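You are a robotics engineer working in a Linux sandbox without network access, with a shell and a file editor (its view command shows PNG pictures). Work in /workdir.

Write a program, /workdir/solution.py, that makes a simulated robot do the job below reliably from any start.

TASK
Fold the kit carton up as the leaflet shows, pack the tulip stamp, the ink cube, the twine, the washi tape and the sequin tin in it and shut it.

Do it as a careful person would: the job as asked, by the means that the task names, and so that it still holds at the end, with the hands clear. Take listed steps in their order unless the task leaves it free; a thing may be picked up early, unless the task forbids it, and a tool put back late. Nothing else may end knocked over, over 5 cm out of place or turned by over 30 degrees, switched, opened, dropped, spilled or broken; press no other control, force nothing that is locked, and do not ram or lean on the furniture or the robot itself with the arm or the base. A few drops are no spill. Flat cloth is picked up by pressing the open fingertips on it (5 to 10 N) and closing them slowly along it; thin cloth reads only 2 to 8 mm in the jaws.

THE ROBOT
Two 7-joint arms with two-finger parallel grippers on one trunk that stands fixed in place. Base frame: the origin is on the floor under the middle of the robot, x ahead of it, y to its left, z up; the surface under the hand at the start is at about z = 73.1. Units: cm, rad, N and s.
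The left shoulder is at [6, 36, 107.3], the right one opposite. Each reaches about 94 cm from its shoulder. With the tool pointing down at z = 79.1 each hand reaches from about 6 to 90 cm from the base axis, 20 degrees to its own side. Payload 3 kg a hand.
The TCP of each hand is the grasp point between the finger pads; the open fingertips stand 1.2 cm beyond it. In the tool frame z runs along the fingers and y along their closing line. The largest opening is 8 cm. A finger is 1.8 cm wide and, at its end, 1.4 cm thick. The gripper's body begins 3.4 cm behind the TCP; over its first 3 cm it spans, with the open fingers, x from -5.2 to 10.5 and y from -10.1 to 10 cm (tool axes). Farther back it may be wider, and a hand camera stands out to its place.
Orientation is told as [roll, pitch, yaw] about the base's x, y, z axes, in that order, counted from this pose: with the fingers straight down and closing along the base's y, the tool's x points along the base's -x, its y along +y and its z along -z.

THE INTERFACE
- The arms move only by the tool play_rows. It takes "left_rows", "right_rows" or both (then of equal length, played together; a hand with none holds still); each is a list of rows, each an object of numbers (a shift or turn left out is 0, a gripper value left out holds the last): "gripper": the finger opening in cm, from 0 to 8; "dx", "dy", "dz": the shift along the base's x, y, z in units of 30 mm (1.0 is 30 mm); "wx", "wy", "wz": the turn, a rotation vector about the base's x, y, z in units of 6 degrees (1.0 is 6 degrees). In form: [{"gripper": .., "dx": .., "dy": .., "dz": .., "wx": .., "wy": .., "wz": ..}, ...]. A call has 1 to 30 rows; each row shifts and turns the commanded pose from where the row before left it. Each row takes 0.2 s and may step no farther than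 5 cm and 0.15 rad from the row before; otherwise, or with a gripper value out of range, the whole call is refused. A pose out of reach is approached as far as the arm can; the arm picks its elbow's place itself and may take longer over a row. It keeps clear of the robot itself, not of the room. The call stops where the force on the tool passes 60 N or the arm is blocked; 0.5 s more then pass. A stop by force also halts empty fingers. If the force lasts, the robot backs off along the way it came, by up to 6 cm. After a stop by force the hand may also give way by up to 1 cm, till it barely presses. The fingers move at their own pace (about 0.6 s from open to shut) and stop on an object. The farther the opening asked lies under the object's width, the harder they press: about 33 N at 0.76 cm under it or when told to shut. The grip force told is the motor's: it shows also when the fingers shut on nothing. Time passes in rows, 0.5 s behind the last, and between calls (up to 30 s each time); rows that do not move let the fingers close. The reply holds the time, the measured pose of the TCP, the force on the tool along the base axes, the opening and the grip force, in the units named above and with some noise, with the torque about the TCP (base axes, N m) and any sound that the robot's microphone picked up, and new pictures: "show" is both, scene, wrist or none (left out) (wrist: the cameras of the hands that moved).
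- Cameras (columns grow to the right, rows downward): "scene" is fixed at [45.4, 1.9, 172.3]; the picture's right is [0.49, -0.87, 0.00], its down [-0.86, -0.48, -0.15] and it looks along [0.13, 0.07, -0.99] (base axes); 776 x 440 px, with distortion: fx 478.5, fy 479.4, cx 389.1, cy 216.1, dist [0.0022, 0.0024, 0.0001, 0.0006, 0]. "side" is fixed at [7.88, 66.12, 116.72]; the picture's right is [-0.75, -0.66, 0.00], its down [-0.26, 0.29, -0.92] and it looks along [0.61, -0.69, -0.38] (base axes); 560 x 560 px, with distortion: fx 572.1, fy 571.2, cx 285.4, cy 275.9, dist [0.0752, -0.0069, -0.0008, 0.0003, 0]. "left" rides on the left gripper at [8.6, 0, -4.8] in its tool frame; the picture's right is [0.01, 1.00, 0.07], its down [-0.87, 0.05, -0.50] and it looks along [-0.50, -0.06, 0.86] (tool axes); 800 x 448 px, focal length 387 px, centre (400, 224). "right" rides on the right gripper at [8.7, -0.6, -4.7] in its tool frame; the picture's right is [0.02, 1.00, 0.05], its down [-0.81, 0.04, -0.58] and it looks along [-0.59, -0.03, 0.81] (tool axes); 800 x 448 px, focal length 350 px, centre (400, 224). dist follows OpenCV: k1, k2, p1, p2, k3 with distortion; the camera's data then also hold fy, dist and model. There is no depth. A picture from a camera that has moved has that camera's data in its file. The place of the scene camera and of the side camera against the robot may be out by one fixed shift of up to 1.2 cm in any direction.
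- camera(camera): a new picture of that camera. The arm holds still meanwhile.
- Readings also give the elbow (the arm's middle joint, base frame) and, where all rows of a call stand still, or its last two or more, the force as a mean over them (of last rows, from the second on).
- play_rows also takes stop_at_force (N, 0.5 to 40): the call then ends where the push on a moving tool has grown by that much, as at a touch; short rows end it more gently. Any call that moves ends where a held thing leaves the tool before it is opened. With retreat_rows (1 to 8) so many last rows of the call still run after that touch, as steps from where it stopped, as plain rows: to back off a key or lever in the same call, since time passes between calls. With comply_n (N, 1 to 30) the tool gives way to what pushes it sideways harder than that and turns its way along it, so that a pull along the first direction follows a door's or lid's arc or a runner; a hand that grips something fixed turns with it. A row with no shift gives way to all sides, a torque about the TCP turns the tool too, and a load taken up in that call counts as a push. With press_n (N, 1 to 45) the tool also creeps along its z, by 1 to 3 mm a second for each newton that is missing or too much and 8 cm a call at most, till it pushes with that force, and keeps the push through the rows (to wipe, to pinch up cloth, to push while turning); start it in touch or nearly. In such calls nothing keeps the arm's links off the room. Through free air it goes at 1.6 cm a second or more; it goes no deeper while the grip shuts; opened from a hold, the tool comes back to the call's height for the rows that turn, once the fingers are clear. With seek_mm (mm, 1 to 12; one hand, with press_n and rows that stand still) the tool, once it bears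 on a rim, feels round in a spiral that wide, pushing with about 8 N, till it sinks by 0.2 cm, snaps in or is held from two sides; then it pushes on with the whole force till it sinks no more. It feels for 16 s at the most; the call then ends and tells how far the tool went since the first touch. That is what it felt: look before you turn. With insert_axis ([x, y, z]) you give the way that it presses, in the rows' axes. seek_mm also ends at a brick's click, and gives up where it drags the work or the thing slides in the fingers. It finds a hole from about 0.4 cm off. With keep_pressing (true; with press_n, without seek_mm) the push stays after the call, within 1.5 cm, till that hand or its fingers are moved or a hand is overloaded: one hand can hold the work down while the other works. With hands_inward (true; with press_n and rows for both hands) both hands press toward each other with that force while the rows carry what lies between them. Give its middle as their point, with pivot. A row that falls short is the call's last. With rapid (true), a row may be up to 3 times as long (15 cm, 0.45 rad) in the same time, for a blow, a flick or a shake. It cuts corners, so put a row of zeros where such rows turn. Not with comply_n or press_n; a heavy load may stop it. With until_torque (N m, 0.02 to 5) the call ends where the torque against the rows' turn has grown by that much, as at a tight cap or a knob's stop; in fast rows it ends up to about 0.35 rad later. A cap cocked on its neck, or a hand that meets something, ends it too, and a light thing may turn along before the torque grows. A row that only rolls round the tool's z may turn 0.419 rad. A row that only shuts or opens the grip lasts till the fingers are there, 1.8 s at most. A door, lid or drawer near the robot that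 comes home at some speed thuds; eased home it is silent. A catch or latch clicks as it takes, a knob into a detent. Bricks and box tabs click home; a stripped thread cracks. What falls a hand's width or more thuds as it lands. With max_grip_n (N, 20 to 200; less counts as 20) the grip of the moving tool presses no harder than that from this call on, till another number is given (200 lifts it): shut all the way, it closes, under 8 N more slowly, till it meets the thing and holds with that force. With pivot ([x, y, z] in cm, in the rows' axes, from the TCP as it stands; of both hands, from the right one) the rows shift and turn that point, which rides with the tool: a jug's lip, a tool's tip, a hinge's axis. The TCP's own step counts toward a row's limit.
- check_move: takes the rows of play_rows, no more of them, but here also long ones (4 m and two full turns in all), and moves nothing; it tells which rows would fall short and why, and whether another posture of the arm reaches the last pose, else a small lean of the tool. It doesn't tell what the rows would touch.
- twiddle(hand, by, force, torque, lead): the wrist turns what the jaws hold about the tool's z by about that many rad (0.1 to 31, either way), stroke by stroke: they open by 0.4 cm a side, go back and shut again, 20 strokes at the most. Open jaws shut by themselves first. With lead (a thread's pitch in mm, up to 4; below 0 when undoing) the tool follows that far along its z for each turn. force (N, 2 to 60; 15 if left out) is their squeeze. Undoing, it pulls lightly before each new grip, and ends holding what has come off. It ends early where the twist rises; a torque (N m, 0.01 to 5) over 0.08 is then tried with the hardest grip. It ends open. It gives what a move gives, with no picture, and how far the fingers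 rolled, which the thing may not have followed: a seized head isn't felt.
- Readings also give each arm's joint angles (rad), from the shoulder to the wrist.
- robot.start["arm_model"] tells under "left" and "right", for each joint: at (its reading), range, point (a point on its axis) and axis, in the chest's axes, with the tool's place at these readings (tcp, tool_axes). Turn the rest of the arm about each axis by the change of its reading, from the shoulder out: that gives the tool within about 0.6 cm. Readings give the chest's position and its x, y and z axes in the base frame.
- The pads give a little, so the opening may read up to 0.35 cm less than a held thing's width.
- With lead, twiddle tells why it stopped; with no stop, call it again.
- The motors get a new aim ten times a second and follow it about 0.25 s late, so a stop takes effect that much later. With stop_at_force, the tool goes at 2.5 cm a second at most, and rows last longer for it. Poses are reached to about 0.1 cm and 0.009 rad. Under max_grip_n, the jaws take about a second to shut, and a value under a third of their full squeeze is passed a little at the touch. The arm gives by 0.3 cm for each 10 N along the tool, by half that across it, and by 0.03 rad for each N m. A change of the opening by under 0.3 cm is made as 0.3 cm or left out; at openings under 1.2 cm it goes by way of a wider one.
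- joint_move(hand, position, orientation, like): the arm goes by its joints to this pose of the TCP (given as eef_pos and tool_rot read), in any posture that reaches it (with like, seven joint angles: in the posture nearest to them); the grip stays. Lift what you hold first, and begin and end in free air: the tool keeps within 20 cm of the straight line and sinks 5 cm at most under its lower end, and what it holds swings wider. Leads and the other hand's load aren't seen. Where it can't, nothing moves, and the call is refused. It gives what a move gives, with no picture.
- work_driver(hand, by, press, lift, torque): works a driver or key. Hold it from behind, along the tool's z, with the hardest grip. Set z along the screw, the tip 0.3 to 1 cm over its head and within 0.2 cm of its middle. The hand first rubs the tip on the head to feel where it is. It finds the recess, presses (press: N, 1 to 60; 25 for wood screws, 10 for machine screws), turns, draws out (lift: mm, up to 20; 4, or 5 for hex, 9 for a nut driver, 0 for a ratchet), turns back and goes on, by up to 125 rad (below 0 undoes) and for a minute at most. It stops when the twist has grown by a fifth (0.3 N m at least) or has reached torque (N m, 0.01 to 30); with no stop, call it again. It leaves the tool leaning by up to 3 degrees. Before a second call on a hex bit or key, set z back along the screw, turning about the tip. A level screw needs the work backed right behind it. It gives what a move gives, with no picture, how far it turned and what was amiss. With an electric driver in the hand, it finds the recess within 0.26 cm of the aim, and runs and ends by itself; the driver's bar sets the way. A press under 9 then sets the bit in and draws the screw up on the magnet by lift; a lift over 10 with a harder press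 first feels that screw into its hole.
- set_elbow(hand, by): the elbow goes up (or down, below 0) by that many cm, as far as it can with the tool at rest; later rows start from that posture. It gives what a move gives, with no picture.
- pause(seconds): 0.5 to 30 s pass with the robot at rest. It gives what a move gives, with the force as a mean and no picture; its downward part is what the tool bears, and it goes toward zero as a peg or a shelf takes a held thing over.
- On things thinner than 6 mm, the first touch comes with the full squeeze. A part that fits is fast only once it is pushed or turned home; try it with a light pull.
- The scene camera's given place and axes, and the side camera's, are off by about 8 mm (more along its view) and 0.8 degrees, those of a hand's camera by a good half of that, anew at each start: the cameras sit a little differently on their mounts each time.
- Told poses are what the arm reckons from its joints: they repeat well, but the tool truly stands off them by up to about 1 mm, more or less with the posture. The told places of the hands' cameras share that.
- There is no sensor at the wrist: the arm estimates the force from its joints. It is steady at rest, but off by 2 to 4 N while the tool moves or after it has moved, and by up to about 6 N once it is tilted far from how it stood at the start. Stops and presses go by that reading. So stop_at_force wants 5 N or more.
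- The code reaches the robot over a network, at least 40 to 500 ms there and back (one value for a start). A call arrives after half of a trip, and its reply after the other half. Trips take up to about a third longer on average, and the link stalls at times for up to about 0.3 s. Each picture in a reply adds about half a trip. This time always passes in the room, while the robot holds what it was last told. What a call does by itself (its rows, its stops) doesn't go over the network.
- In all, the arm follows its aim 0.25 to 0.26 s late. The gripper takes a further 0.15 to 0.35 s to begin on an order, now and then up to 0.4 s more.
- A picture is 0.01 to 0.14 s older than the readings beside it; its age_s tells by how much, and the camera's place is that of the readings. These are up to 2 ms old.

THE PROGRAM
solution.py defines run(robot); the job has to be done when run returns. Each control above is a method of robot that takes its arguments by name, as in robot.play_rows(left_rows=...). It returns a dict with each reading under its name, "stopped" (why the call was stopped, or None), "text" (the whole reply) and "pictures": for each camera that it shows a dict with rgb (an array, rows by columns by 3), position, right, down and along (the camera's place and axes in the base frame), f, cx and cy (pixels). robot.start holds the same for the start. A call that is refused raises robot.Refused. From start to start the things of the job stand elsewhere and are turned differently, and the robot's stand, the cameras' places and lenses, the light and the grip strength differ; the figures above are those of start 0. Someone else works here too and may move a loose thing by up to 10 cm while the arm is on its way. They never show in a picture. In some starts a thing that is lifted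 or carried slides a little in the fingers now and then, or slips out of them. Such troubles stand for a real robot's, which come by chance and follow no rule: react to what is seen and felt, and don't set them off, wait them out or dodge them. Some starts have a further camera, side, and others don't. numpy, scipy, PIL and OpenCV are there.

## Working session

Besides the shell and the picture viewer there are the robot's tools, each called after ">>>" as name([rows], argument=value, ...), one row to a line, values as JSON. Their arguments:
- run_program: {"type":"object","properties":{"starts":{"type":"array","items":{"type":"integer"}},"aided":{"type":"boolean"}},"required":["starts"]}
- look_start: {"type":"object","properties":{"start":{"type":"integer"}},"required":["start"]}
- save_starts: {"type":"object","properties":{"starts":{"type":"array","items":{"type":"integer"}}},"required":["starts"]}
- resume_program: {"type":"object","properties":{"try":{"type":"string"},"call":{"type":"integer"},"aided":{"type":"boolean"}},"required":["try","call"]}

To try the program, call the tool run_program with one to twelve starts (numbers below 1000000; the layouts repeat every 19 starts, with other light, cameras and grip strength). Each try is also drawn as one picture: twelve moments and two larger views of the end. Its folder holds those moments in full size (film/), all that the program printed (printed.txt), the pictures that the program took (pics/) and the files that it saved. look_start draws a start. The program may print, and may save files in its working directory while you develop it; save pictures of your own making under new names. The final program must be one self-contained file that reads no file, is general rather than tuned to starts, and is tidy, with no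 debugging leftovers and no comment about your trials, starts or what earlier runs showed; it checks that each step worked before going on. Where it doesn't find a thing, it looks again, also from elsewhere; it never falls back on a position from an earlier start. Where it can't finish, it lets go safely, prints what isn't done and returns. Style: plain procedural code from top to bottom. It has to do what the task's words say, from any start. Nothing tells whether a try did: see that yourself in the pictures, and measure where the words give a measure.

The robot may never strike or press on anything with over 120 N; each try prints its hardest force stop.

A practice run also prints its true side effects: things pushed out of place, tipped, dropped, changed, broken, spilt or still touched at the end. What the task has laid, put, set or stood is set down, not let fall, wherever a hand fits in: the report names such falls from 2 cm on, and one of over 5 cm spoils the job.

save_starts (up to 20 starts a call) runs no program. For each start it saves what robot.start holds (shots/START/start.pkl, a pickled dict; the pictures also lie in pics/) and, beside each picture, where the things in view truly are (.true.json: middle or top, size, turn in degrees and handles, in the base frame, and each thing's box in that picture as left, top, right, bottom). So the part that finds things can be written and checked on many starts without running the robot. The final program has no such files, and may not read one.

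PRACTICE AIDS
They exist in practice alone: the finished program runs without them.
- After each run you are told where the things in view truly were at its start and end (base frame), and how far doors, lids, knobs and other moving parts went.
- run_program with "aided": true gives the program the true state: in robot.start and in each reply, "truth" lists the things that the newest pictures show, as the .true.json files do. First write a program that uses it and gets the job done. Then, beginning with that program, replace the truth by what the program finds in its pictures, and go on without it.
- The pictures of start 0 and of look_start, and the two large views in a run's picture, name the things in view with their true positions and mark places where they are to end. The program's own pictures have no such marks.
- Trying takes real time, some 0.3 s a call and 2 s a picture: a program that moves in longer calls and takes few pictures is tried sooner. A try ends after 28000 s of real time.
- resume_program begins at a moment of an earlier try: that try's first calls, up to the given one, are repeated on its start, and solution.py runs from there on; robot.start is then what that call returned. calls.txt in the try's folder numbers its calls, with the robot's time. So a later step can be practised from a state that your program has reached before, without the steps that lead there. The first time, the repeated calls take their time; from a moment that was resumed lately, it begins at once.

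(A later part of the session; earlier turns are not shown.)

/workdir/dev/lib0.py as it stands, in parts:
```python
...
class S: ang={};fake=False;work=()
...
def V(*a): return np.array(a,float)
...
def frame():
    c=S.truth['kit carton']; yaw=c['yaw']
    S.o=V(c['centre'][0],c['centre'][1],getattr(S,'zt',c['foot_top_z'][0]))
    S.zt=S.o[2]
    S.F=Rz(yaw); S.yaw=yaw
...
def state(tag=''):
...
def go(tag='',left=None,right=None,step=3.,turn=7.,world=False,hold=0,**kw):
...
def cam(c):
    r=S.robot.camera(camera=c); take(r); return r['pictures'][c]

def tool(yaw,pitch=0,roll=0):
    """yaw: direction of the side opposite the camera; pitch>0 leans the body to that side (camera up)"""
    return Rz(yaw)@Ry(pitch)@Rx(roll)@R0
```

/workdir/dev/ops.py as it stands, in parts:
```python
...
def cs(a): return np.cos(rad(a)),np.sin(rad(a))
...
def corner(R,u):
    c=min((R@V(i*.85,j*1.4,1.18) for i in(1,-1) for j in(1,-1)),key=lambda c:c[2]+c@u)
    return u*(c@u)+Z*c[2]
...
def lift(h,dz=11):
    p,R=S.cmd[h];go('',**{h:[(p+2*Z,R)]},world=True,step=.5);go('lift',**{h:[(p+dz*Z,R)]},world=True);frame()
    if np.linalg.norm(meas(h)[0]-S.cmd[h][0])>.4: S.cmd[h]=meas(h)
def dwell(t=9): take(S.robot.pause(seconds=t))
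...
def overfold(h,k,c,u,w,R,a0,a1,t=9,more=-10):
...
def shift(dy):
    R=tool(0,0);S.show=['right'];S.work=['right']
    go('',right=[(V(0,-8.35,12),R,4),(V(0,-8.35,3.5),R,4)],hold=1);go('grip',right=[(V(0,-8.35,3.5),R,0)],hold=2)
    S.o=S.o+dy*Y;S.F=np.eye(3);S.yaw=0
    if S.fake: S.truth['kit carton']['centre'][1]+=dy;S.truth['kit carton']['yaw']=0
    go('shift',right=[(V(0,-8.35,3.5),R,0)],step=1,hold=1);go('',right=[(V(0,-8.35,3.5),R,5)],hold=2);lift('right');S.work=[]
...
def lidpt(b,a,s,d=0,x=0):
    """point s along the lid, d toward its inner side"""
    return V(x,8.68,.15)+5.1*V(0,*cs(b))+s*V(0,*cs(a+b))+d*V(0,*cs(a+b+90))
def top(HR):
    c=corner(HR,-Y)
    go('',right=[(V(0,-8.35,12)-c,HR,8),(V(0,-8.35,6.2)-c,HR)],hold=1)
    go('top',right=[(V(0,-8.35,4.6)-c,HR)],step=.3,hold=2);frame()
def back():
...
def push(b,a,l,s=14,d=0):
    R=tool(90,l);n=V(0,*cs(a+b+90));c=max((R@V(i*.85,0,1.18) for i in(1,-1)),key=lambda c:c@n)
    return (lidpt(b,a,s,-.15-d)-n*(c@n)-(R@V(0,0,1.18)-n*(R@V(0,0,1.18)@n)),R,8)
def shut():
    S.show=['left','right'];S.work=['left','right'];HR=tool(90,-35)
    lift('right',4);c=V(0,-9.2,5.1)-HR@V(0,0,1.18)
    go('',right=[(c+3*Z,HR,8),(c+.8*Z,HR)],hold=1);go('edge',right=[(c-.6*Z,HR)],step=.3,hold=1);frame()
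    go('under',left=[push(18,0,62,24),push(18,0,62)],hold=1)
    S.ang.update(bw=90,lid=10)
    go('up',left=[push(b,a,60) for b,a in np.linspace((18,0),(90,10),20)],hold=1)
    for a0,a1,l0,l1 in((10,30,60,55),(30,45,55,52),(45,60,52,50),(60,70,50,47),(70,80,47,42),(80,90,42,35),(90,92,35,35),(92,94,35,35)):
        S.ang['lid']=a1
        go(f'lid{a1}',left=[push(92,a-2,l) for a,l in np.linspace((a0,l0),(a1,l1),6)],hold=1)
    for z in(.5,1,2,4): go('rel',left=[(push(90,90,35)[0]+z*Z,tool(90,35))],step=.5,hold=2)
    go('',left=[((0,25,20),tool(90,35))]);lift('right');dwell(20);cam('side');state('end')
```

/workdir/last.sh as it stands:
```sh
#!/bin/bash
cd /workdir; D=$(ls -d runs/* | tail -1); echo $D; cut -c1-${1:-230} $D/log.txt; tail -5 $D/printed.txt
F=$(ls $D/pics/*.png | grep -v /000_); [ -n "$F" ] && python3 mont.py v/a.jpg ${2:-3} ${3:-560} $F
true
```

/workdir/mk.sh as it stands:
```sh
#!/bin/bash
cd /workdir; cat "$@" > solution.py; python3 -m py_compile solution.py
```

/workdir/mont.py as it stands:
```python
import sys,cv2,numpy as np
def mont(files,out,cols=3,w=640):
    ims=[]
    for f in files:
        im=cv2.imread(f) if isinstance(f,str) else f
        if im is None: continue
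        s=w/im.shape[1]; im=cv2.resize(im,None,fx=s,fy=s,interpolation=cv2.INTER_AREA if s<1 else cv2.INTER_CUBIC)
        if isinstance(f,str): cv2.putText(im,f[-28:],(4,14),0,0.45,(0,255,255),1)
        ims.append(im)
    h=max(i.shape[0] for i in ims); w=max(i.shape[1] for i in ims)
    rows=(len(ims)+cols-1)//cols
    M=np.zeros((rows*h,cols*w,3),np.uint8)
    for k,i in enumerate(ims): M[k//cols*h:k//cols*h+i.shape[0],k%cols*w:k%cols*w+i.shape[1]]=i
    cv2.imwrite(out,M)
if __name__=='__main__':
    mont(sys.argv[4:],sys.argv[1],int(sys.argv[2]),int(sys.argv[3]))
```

```bash
cd /workdir && ./last.sh 300 4 420| sed -E 's/ (Lfe|Rfe|wt|iw|fw|Ls|Rs)=[0-9]+//g; s/ [LR]be=(89|90)//g' | grep -v '^over\|^hover\|^fold\|^pre'
```

```text
runs/036_start32
lift t648 n3 L[0.06,28.05,5.76] F[1,0,1] g7.96 R[-0.4,-9.42,9.5] F[0,1,0] g7.98 C[-0.1,0.0,0.1] y0 t0 Lw=96 Rw=96 fl=99
edge t652 n5 L[0.15,28.1,5.78] F[0,0,0] g7.96 R[0.03,-9.78,6.05] F[-1,4,19] g7.98 C[0.0,0.0,0.1] y0 t0 Rw=96 fl=99
under t654 n6 L[0.02,28.27,5.64] F[0,1,1] g7.96 R[0.04,-9.81,6.05] F[-1,4,20] g7.98 C[0.0,0.0,0.2] y0 t0 Rw=96 fl=99
up t660 n7 L[0.0,7.74,19.65] F[0,0,2] g7.96 R[0.06,-9.92,6.03] F[-2,0,18] g7.98 C[0.0,0.0,0.3] y0 t1 lid=8 Lw=96 Rw=96 fl=99
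lid30 t662 n8 L[-0.01,2.74,18.11] F[-1,1,2] g7.96 R[0.08,-9.93,6.03] F[-3,0,18] g7.98 C[0.1,0.0,0.4] y0 t1 lid=29 Lw=96 Rw=96 fl=99
lid45 t664 n9 L[0.0,-0.21,16.0] F[0,2,1] g7.96 R[0.1,-9.93,6.03] F[-1,0,19] g7.98 C[0.1,0.0,0.3] y0 t1 lid=45 Lw=96 Rw=96 fl=99
lid60 t667 n10 L[-0.02,-2.45,13.37] F[0,0,2] g7.96 R[0.11,-9.9,6.02] F[0,1,19] g7.98 C[0.1,0.0,0.3] y0 t1 lid=60 Lw=96 Rw=96 fl=99
lid70 t669 n11 L[-0.01,-3.52,11.31] F[0,0,1] g7.96 R[0.1,-9.82,6.02] F[0,1,16] g7.98 C[0.1,0.0,0.2] y0 t1 lid=70 Lw=96 Rw=96 fl=99
lid80 t672 n12 L[-0.03,-4.33,9.15] F[0,0,2] g7.96 R[0.11,-9.8,6.03] F[-1,1,16] g7.98 C[0.1,0.0,0.2] y0 t0 lid=80 Lw=96 Rw=96 fl=99
lid90 t674 n13 L[0.01,-4.83,6.86] F[-1,1,2] g7.98 R[0.11,-9.8,6.03] F[0,3,16] g7.98 C[0.1,0.0,0.2] y0 t0 lid=90 Lw=96 Rw=96 fl=99
lid92 t676 n14 L[-0.04,-4.8,6.44] F[0,-1,2] g7.96 R[0.11,-9.79,6.03] F[1,3,17] g7.98 C[0.1,0.0,0.2] y0 t0 lid=92 Lw=96 Rw=96 fl=99
lid94 t679 n15 L[-0.03,-4.79,6.25] F[-2,0,9] g7.96 R[0.11,-9.78,6.03] F[1,3,17] g7.98 C[0.1,0.0,0.1] y0 t0 lid=92 Lw=96 Rw=96 fl=99
rel t681 n16 L[-0.02,-4.61,7.39] F[0,0,1] g7.96 R[0.11,-9.82,6.02] F[0,2,17] g7.98 C[0.1,0.0,0.2] y0 t0 lid=90 Lw=96 Rw=96 fl=99
rel t682 n17 L[-0.07,-4.58,7.81] F[-1,0,2] g7.96 R[0.11,-9.81,6.02] F[0,3,17] g7.98 C[0.1,0.0,0.2] y0 t0 lid=88 Lw=96 Rw=96 fl=99
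rel t684 n18 L[-0.02,-4.62,8.83] F[-1,0,1] g7.96 R[0.11,-9.82,6.02] F[1,2,17] g7.98 C[0.1,0.0,0.2] y0 t0 lid=85 Lw=96 Rw=96 fl=99
rel t686 n19 L[0.01,-4.56,10.85] F[-1,1,2] g7.98 R[0.12,-9.81,6.02] F[1,3,17] g7.98 C[0.1,0.0,0.2] y0 t0 lid=78 Lw=96 Rw=96 fl=99
lift t693 n22 L[0.02,24.95,19.97] F[0,0,0] g7.96 R[-0.05,-9.92,16.43] F[2,2,0] g7.98 C[0.1,0.0,0.1] y0 t0 lid=56 Lw=96 fl=99
end t714 n24 L[-0.1,24.98,19.98] F[0,0,1] g7.96 R[-0.15,-9.86,16.45] F[3,3,1] g7.98 C[0.0,0.0,0.1] y0 t0 lid=56 Lw=96 Rw=96 fl=99
```

```bash
cd /workdir && python3 - <<'E'
s=open('dev/ops.py').read()
a=s.index("    for a0,a1,l0,l1 in((10,30")
s=s[:a]+'''    S.ang['lid']=46
    go('lid46',left=[push(92,a-2,l) for a,l in np.linspace((10,60),(46,55),10)],hold=1)
    p,R=S.cmd['right'];go('away',right=[(p+1.6*Z,R),(p+S.F@V(0,-5,1.6),R)],world=True,step=.8)
    S.ang['lid']=64
    go('lid64',left=[push(92,a-2,55) for a in np.linspace(46,64,6)],hold=1)
    def F(a,f,l,d=1.7,out=0):
        R=tool(90,-l);n=V(0,*cs(a+f));return (lidpt(90,a,16.28+d*cs(f)[0],d*cs(f)[1])+n*(.15+out)-R@V(-.85,0,1.18),R,6)
    go('take',right=[F(64,75,40,out=3),F(64,75,40)],step=.7,hold=1)
    go('leave',left=[push(92,62,55,14,3)],step=.7,hold=1)
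    R=tool(90,40);B=lambda y,z:(V(0,y,z)-R@V(.85,0,1.18),R,8)
    go('block',left=[B(12,14),B(12,4.3),B(8.9,4.3)],step=1.5,hold=1)
    for q0,q1 in(((64,75,40),(68,90,35)),((68,90,35),(72,106,30)),((72,106,30),(80,103,25))):
        S.ang.update(lid=q1[0],fl=q1[1]);go('steer',right=[F(*q) for q in np.linspace(q0,q1,6)],hold=1)
    go('free',right=[F(80,103,25,out=1.5)],step=.5,hold=2)
    R=tool(90,-10);T=lambda y,z:(V(0,y,z)-corner(R,-Y),R,6)
    go('above',right=[T(-10,11),T(-6,11)])
    S.ang['lid']=90
    for z in(7,6,5.4,4.8): go('home',right=[T(-6.5,z)],step=.5,hold=1)
    lift('right');go('',left=[B(12,4.3),B(20,20)],step=1.5);dwell(20);cam('side');state('end')
'''
open('dev/ops.py','w').write(s)
E
cat > dev/e8.py <<'E'
def main(robot):
    S.ang.update({k:90 for k in 'Ls Rs Lfe Rfe Lbe Rbe fw wt iw Lw Rw'.split()})
    if S.fake: shift(-10);top(tool(90,-18))
    overfold('left','fl',(0,30.06),Y,4.19,tool(0,5),17,125,more=0)
    go('',left=[((0,38,14),tool(0,0))]);frame()
    back();shut()
E
./mk.sh dev/lib0.py dev/ops.py dev/e8.py; python3 dev/fake.py 13
```

```text
top card(-0.3, 'rtip', 'fw')
over card(-0.3, 'rtip', 'fw')
fold card(-0.3, 'rtip', 'fw')
off card(-0.3, 'rtip', 'fw')
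near card(-0.3, 'rtip', 'fw')
end lim(0.01, 'l7')
```

>>> resume_program(try="035_start32", call=174, aided=true)

```text
start 32: the program ran to its end; ended at 726 s after 42 calls; force stops 0; side effects: kit box flap is still touched; picture: runs/037_start32/film.png
truly, at the start (base frame, cm): kit carton middle [57.2, -1.3, 73.4], turned -9.0 degrees; tulip stamp middle [81.4, 0.3, 74.3], turned 153.0 degrees; kit carton inside top [57.3, -1.1, 73.6], turned -9.0 degrees; ink cube middle [78.8, 13.1, 74.2], turned -39.0 degrees; twine middle [71.6, -18.4, 74.3], turned -81.0 degrees; washi tape middle [80.9, -32.5, 74.1], turned 16.0 degrees; sequin tin middle [77.4, -5.0, 74.2], turned -159.0 degrees; model window wall middle [62.9, -45.0, 79.6], turned -15.0 degrees; model tulip middle [51.6, -47.4, 76.9], turned -105.0 degrees; kit carton back wall middle [58.9, 9.8, 73.4], turned to -0.0 degrees (shut 90.0, open 0.0); kit carton inner wall middle [54.7, -18.0, 73.4], turned to 0.0 degrees (shut 90.0, open 0.0); kit carton lid middle [60.6, 20.4, 73.4], turned to 0.0 degrees (shut 90.0, open 0.0); kit carton wall top middle [55.1, -15.2, 73.4], turned to -0.0 degrees (shut 90.0, open 0.0); kit carton left lid wing middle [51.0, 22.2, 73.4], turned to 0.0 degrees (shut 90.0, open 0.0); kit carton left back ear middle [48.4, 11.4, 73.4], turned to 0.0 degrees (shut 90.0, open 0.0); kit carton right lid wing middle [70.2, 19.3, 73.4], turned to 0.0 degrees (shut 90.0, open 0.0)
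truly, at the end (base frame, cm): kit carton middle [58.5, -31.2, 73.4], turned 0.0 degrees; tulip stamp middle [81.4, 0.3, 74.3], turned 153.0 degrees; ink cube middle [78.8, 13.1, 74.2], turned -39.0 degrees; twine middle [71.7, -18.4, 74.3], turned -81.0 degrees; washi tape middle [80.9, -32.5, 74.1], turned 16.0 degrees; sequin tin middle [77.4, -5.0, 74.2], turned -159.0 degrees; kit carton lid flap middle [58.6, -16.0, 93.0], turned to 89.4 degrees (shut 90.0, open 0.0); kit carton lid middle [58.6, -16.3, 84.6], turned to 32.9 degrees (shut 90.0, open 0.0); kit carton left lid wing middle [51.1, -18.1, 85.4], turned to 96.2 degrees (shut 90.0, open 0.0); kit carton right lid wing middle [66.1, -18.2, 85.5], turned to 95.6 degrees (shut 90.0, open 0.0); kit carton back wall middle [58.6, -20.6, 75.1], turned to 40.4 degrees (shut 90.0, open 0.0); kit carton left back ear middle [53.3, -22.8, 76.0], turned to 88.9 degrees (shut 90.0, open 0.0); kit carton right back ear middle [63.9, -22.9, 76.0], turned to 89.5 degrees (shut 90.0, open 0.0); kit carton left side middle [50.4, -31.2, 76.0], turned to 89.2 degrees (shut 90.0, open 0.0); kit carton right side middle [66.7, -31.3, 76.0], turned to 89.2 degrees (shut 90.0, open 0.0); kit carton wall top middle [58.5, -39.6, 78.6], turned to 82.5 degrees (shut 90.0, open 0.0)
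truly, parts that move: kit carton back wall turns from 90 (shut) to 0 (open) degrees: -0 at the start, -0.1 to 89.2 on the way, 40.4 at the end; kit carton inner wall turns from 90 (shut) to 0 (open) degrees: 0 at the start, 0 to 97.5 on the way, 96.7 at the end; kit carton lid turns from 90 (shut) to 0 (open) degrees: 0 at the start, -0.8 to 64 on the way, 32.9 at the end; kit carton wall top turns from 90 (shut) to 0 (open) degrees: -0 at the start, -0 to 82.5 on the way, 82.5 at the end; kit carton left lid wing turns from 90 (shut) to 0 (open) degrees: 0 at the start, 0 to 161.3 on the way, 96.2 at the end; kit carton left back ear turns from 90 (shut) to 0 (open) degrees: 0 at the start, 0 to 89.7 on the way, 88.9 at the end; kit carton right lid wing turns from 90 (shut) to 0 (open) degrees: 0 at the start, 0 to 160.3 on the way, 95.6 at the end; kit carton lid flap turns from 90 (shut) to 0 (open) degrees: 0 at the start, 0 to 129 on the way, 89.4 at the end
```

```bash
cd /workdir && ./last.sh 300 4 420| sed -E 's/ (Lfe|Rfe|wt|iw|fw|Ls|Rs|Lw|Rw)=[0-9]+//g; s/ [LR]be=(89|90)//g' | tail -22
```

```text
side t643 n17 L[0.07,37.66,8.77] F[0,0,1] g7.96 R[-0.05,-9.35,6.39] F[0,0,21] g8.0 C[0.1,0.0,0.1] y0 t0 fl=76
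lift t647 n19 L[0.01,37.59,8.75] F[0,0,2] g7.96 R[-0.39,-9.41,9.52] F[0,2,0] g7.98 C[-0.1,0.0,0.1] y0 t0 fl=76
edge t651 n21 L[0.07,37.64,8.77] F[0,0,2] g7.96 R[-0.01,-9.83,6.0] F[-2,2,18] g8.0 C[0.0,0.0,0.1] y0 t0 fl=76
under t653 n22 L[0.08,28.09,5.69] F[-1,1,2] g7.96 R[0.0,-9.84,6.0] F[-2,2,18] g8.0 C[0.0,0.0,0.1] y0 t0 fl=76
up t658 n23 L[0.11,7.64,19.7] F[0,1,1] g7.96 R[0.04,-9.89,6.02] F[-2,1,19] g8.0 C[0.0,0.0,0.2] y0 t1 lid=9 fl=76
lid46 t661 n24 L[0.11,-0.44,15.94] F[-1,2,1] g7.96 R[0.06,-9.93,6.02] F[-1,1,18] g8.0 C[0.1,0.0,0.4] y0 t2 lid=46 fl=76
away t664 n25 L[0.14,-0.46,15.93] F[-1,1,2] g7.96 R[-0.07,-14.84,7.04] F[2,2,2] g7.98 C[0.1,-0.7,0.1] y0 t0 lid=44 fl=76
lid64 t666 n26 L[0.12,-2.96,12.61] F[1,1,2] g7.96 R[-0.06,-14.83,7.04] F[1,2,2] g7.98 C[0.1,-0.9,0.1] y0 t0 lid=62 fl=76
take t671 n27 L[0.12,-2.96,12.58] F[0,1,2] g7.96 R[-0.06,-8.48,11.6] F[1,1,1] g5.98 C[0.1,0.0,0.1] y0 t0 lid=64 fl=79
leave t673 n28 L[0.14,-1.65,15.28] F[0,0,1] g7.96 R[-0.05,-8.5,11.61] F[1,1,1] g5.98 C[0.1,0.2,0.1] y0 t0 lid=62 fl=79
block t678 n29 L[0.12,10.23,4.68] F[-1,0,0] g7.96 R[-0.05,-8.52,11.62] F[2,2,2] g5.98 C[0.2,-0.1,0.1] y0 t0 bw=89 lid=58 fl=91
steer t680 n30 L[0.11,10.24,4.69] F[-2,1,0] g7.96 R[-0.04,-8.5,10.37] F[1,2,2] g5.98 C[0.2,-4.8,0.1] y0 t0 bw=56 lid=37
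steer t683 n31 L[0.12,10.25,4.68] F[0,1,0] g7.96 R[-0.01,-8.23,9.21] F[-1,2,1] g5.98 C[0.2,-5.0,0.1] y0 t0 bw=56 lid=37
steer t685 n32 L[0.12,10.26,4.68] F[-1,0,1] g7.96 R[0.01,-8.57,7.09] F[2,2,2] g5.98 C[0.2,-5.3,0.1] y0 t0 bw=55 lid=37
free t687 n33 L[0.12,10.25,4.68] F[-1,0,1] g7.96 R[-0.05,-10.06,7.02] F[0,3,0] g5.98 C[0.2,-5.4,0.1] y0 t0 bw=54 lid=37
above t689 n34 L[0.12,10.25,4.69] F[-1,0,1] g7.96 R[0.02,-6.97,12.03] F[0,-1,-1] g5.98 C[0.2,-5.6,0.1] y0 t0 bw=54 lid=37
home t692 n35 L[0.12,10.25,4.68] F[-1,0,1] g7.96 R[-0.05,-7.46,8.04] F[0,1,1] g5.98 C[0.2,-5.7,0.1] y0 t0 bw=53 lid=36
home t694 n36 L[0.12,10.25,4.68] F[-1,0,1] g7.96 R[-0.02,-7.5,7.05] F[0,0,1] g5.98 C[0.2,-5.8,0.1] y0 t0 bw=53 lid=36
home t695 n37 L[0.12,10.25,4.68] F[-1,0,1] g7.96 R[-0.03,-7.5,6.43] F[0,1,0] g5.98 C[0.2,-5.8,0.1] y0 t0 bw=53 lid=36
home t697 n38 L[0.12,10.26,4.68] F[-1,0,1] g7.96 R[-0.03,-7.48,5.86] F[0,0,1] g5.98 C[0.2,-5.9,0.1] y0 t0 bw=53 lid=36
lift t700 n40 L[0.13,10.25,4.67] F[-1,0,0] g7.96 R[-0.06,-7.55,16.84] F[1,0,1] g5.98 C[0.2,-6.0,0.1] y0 t0 bw=53 lid=36 fl=77
end t725 n43 L[0.1,16.63,13.57] F[0,0,1] g7.96 R[-0.23,-1.48,16.88] F[1,0,-1] g5.98 C[0.0,-13.9,0.1] y0 t0 bw=40 lid=33 fl=89
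```

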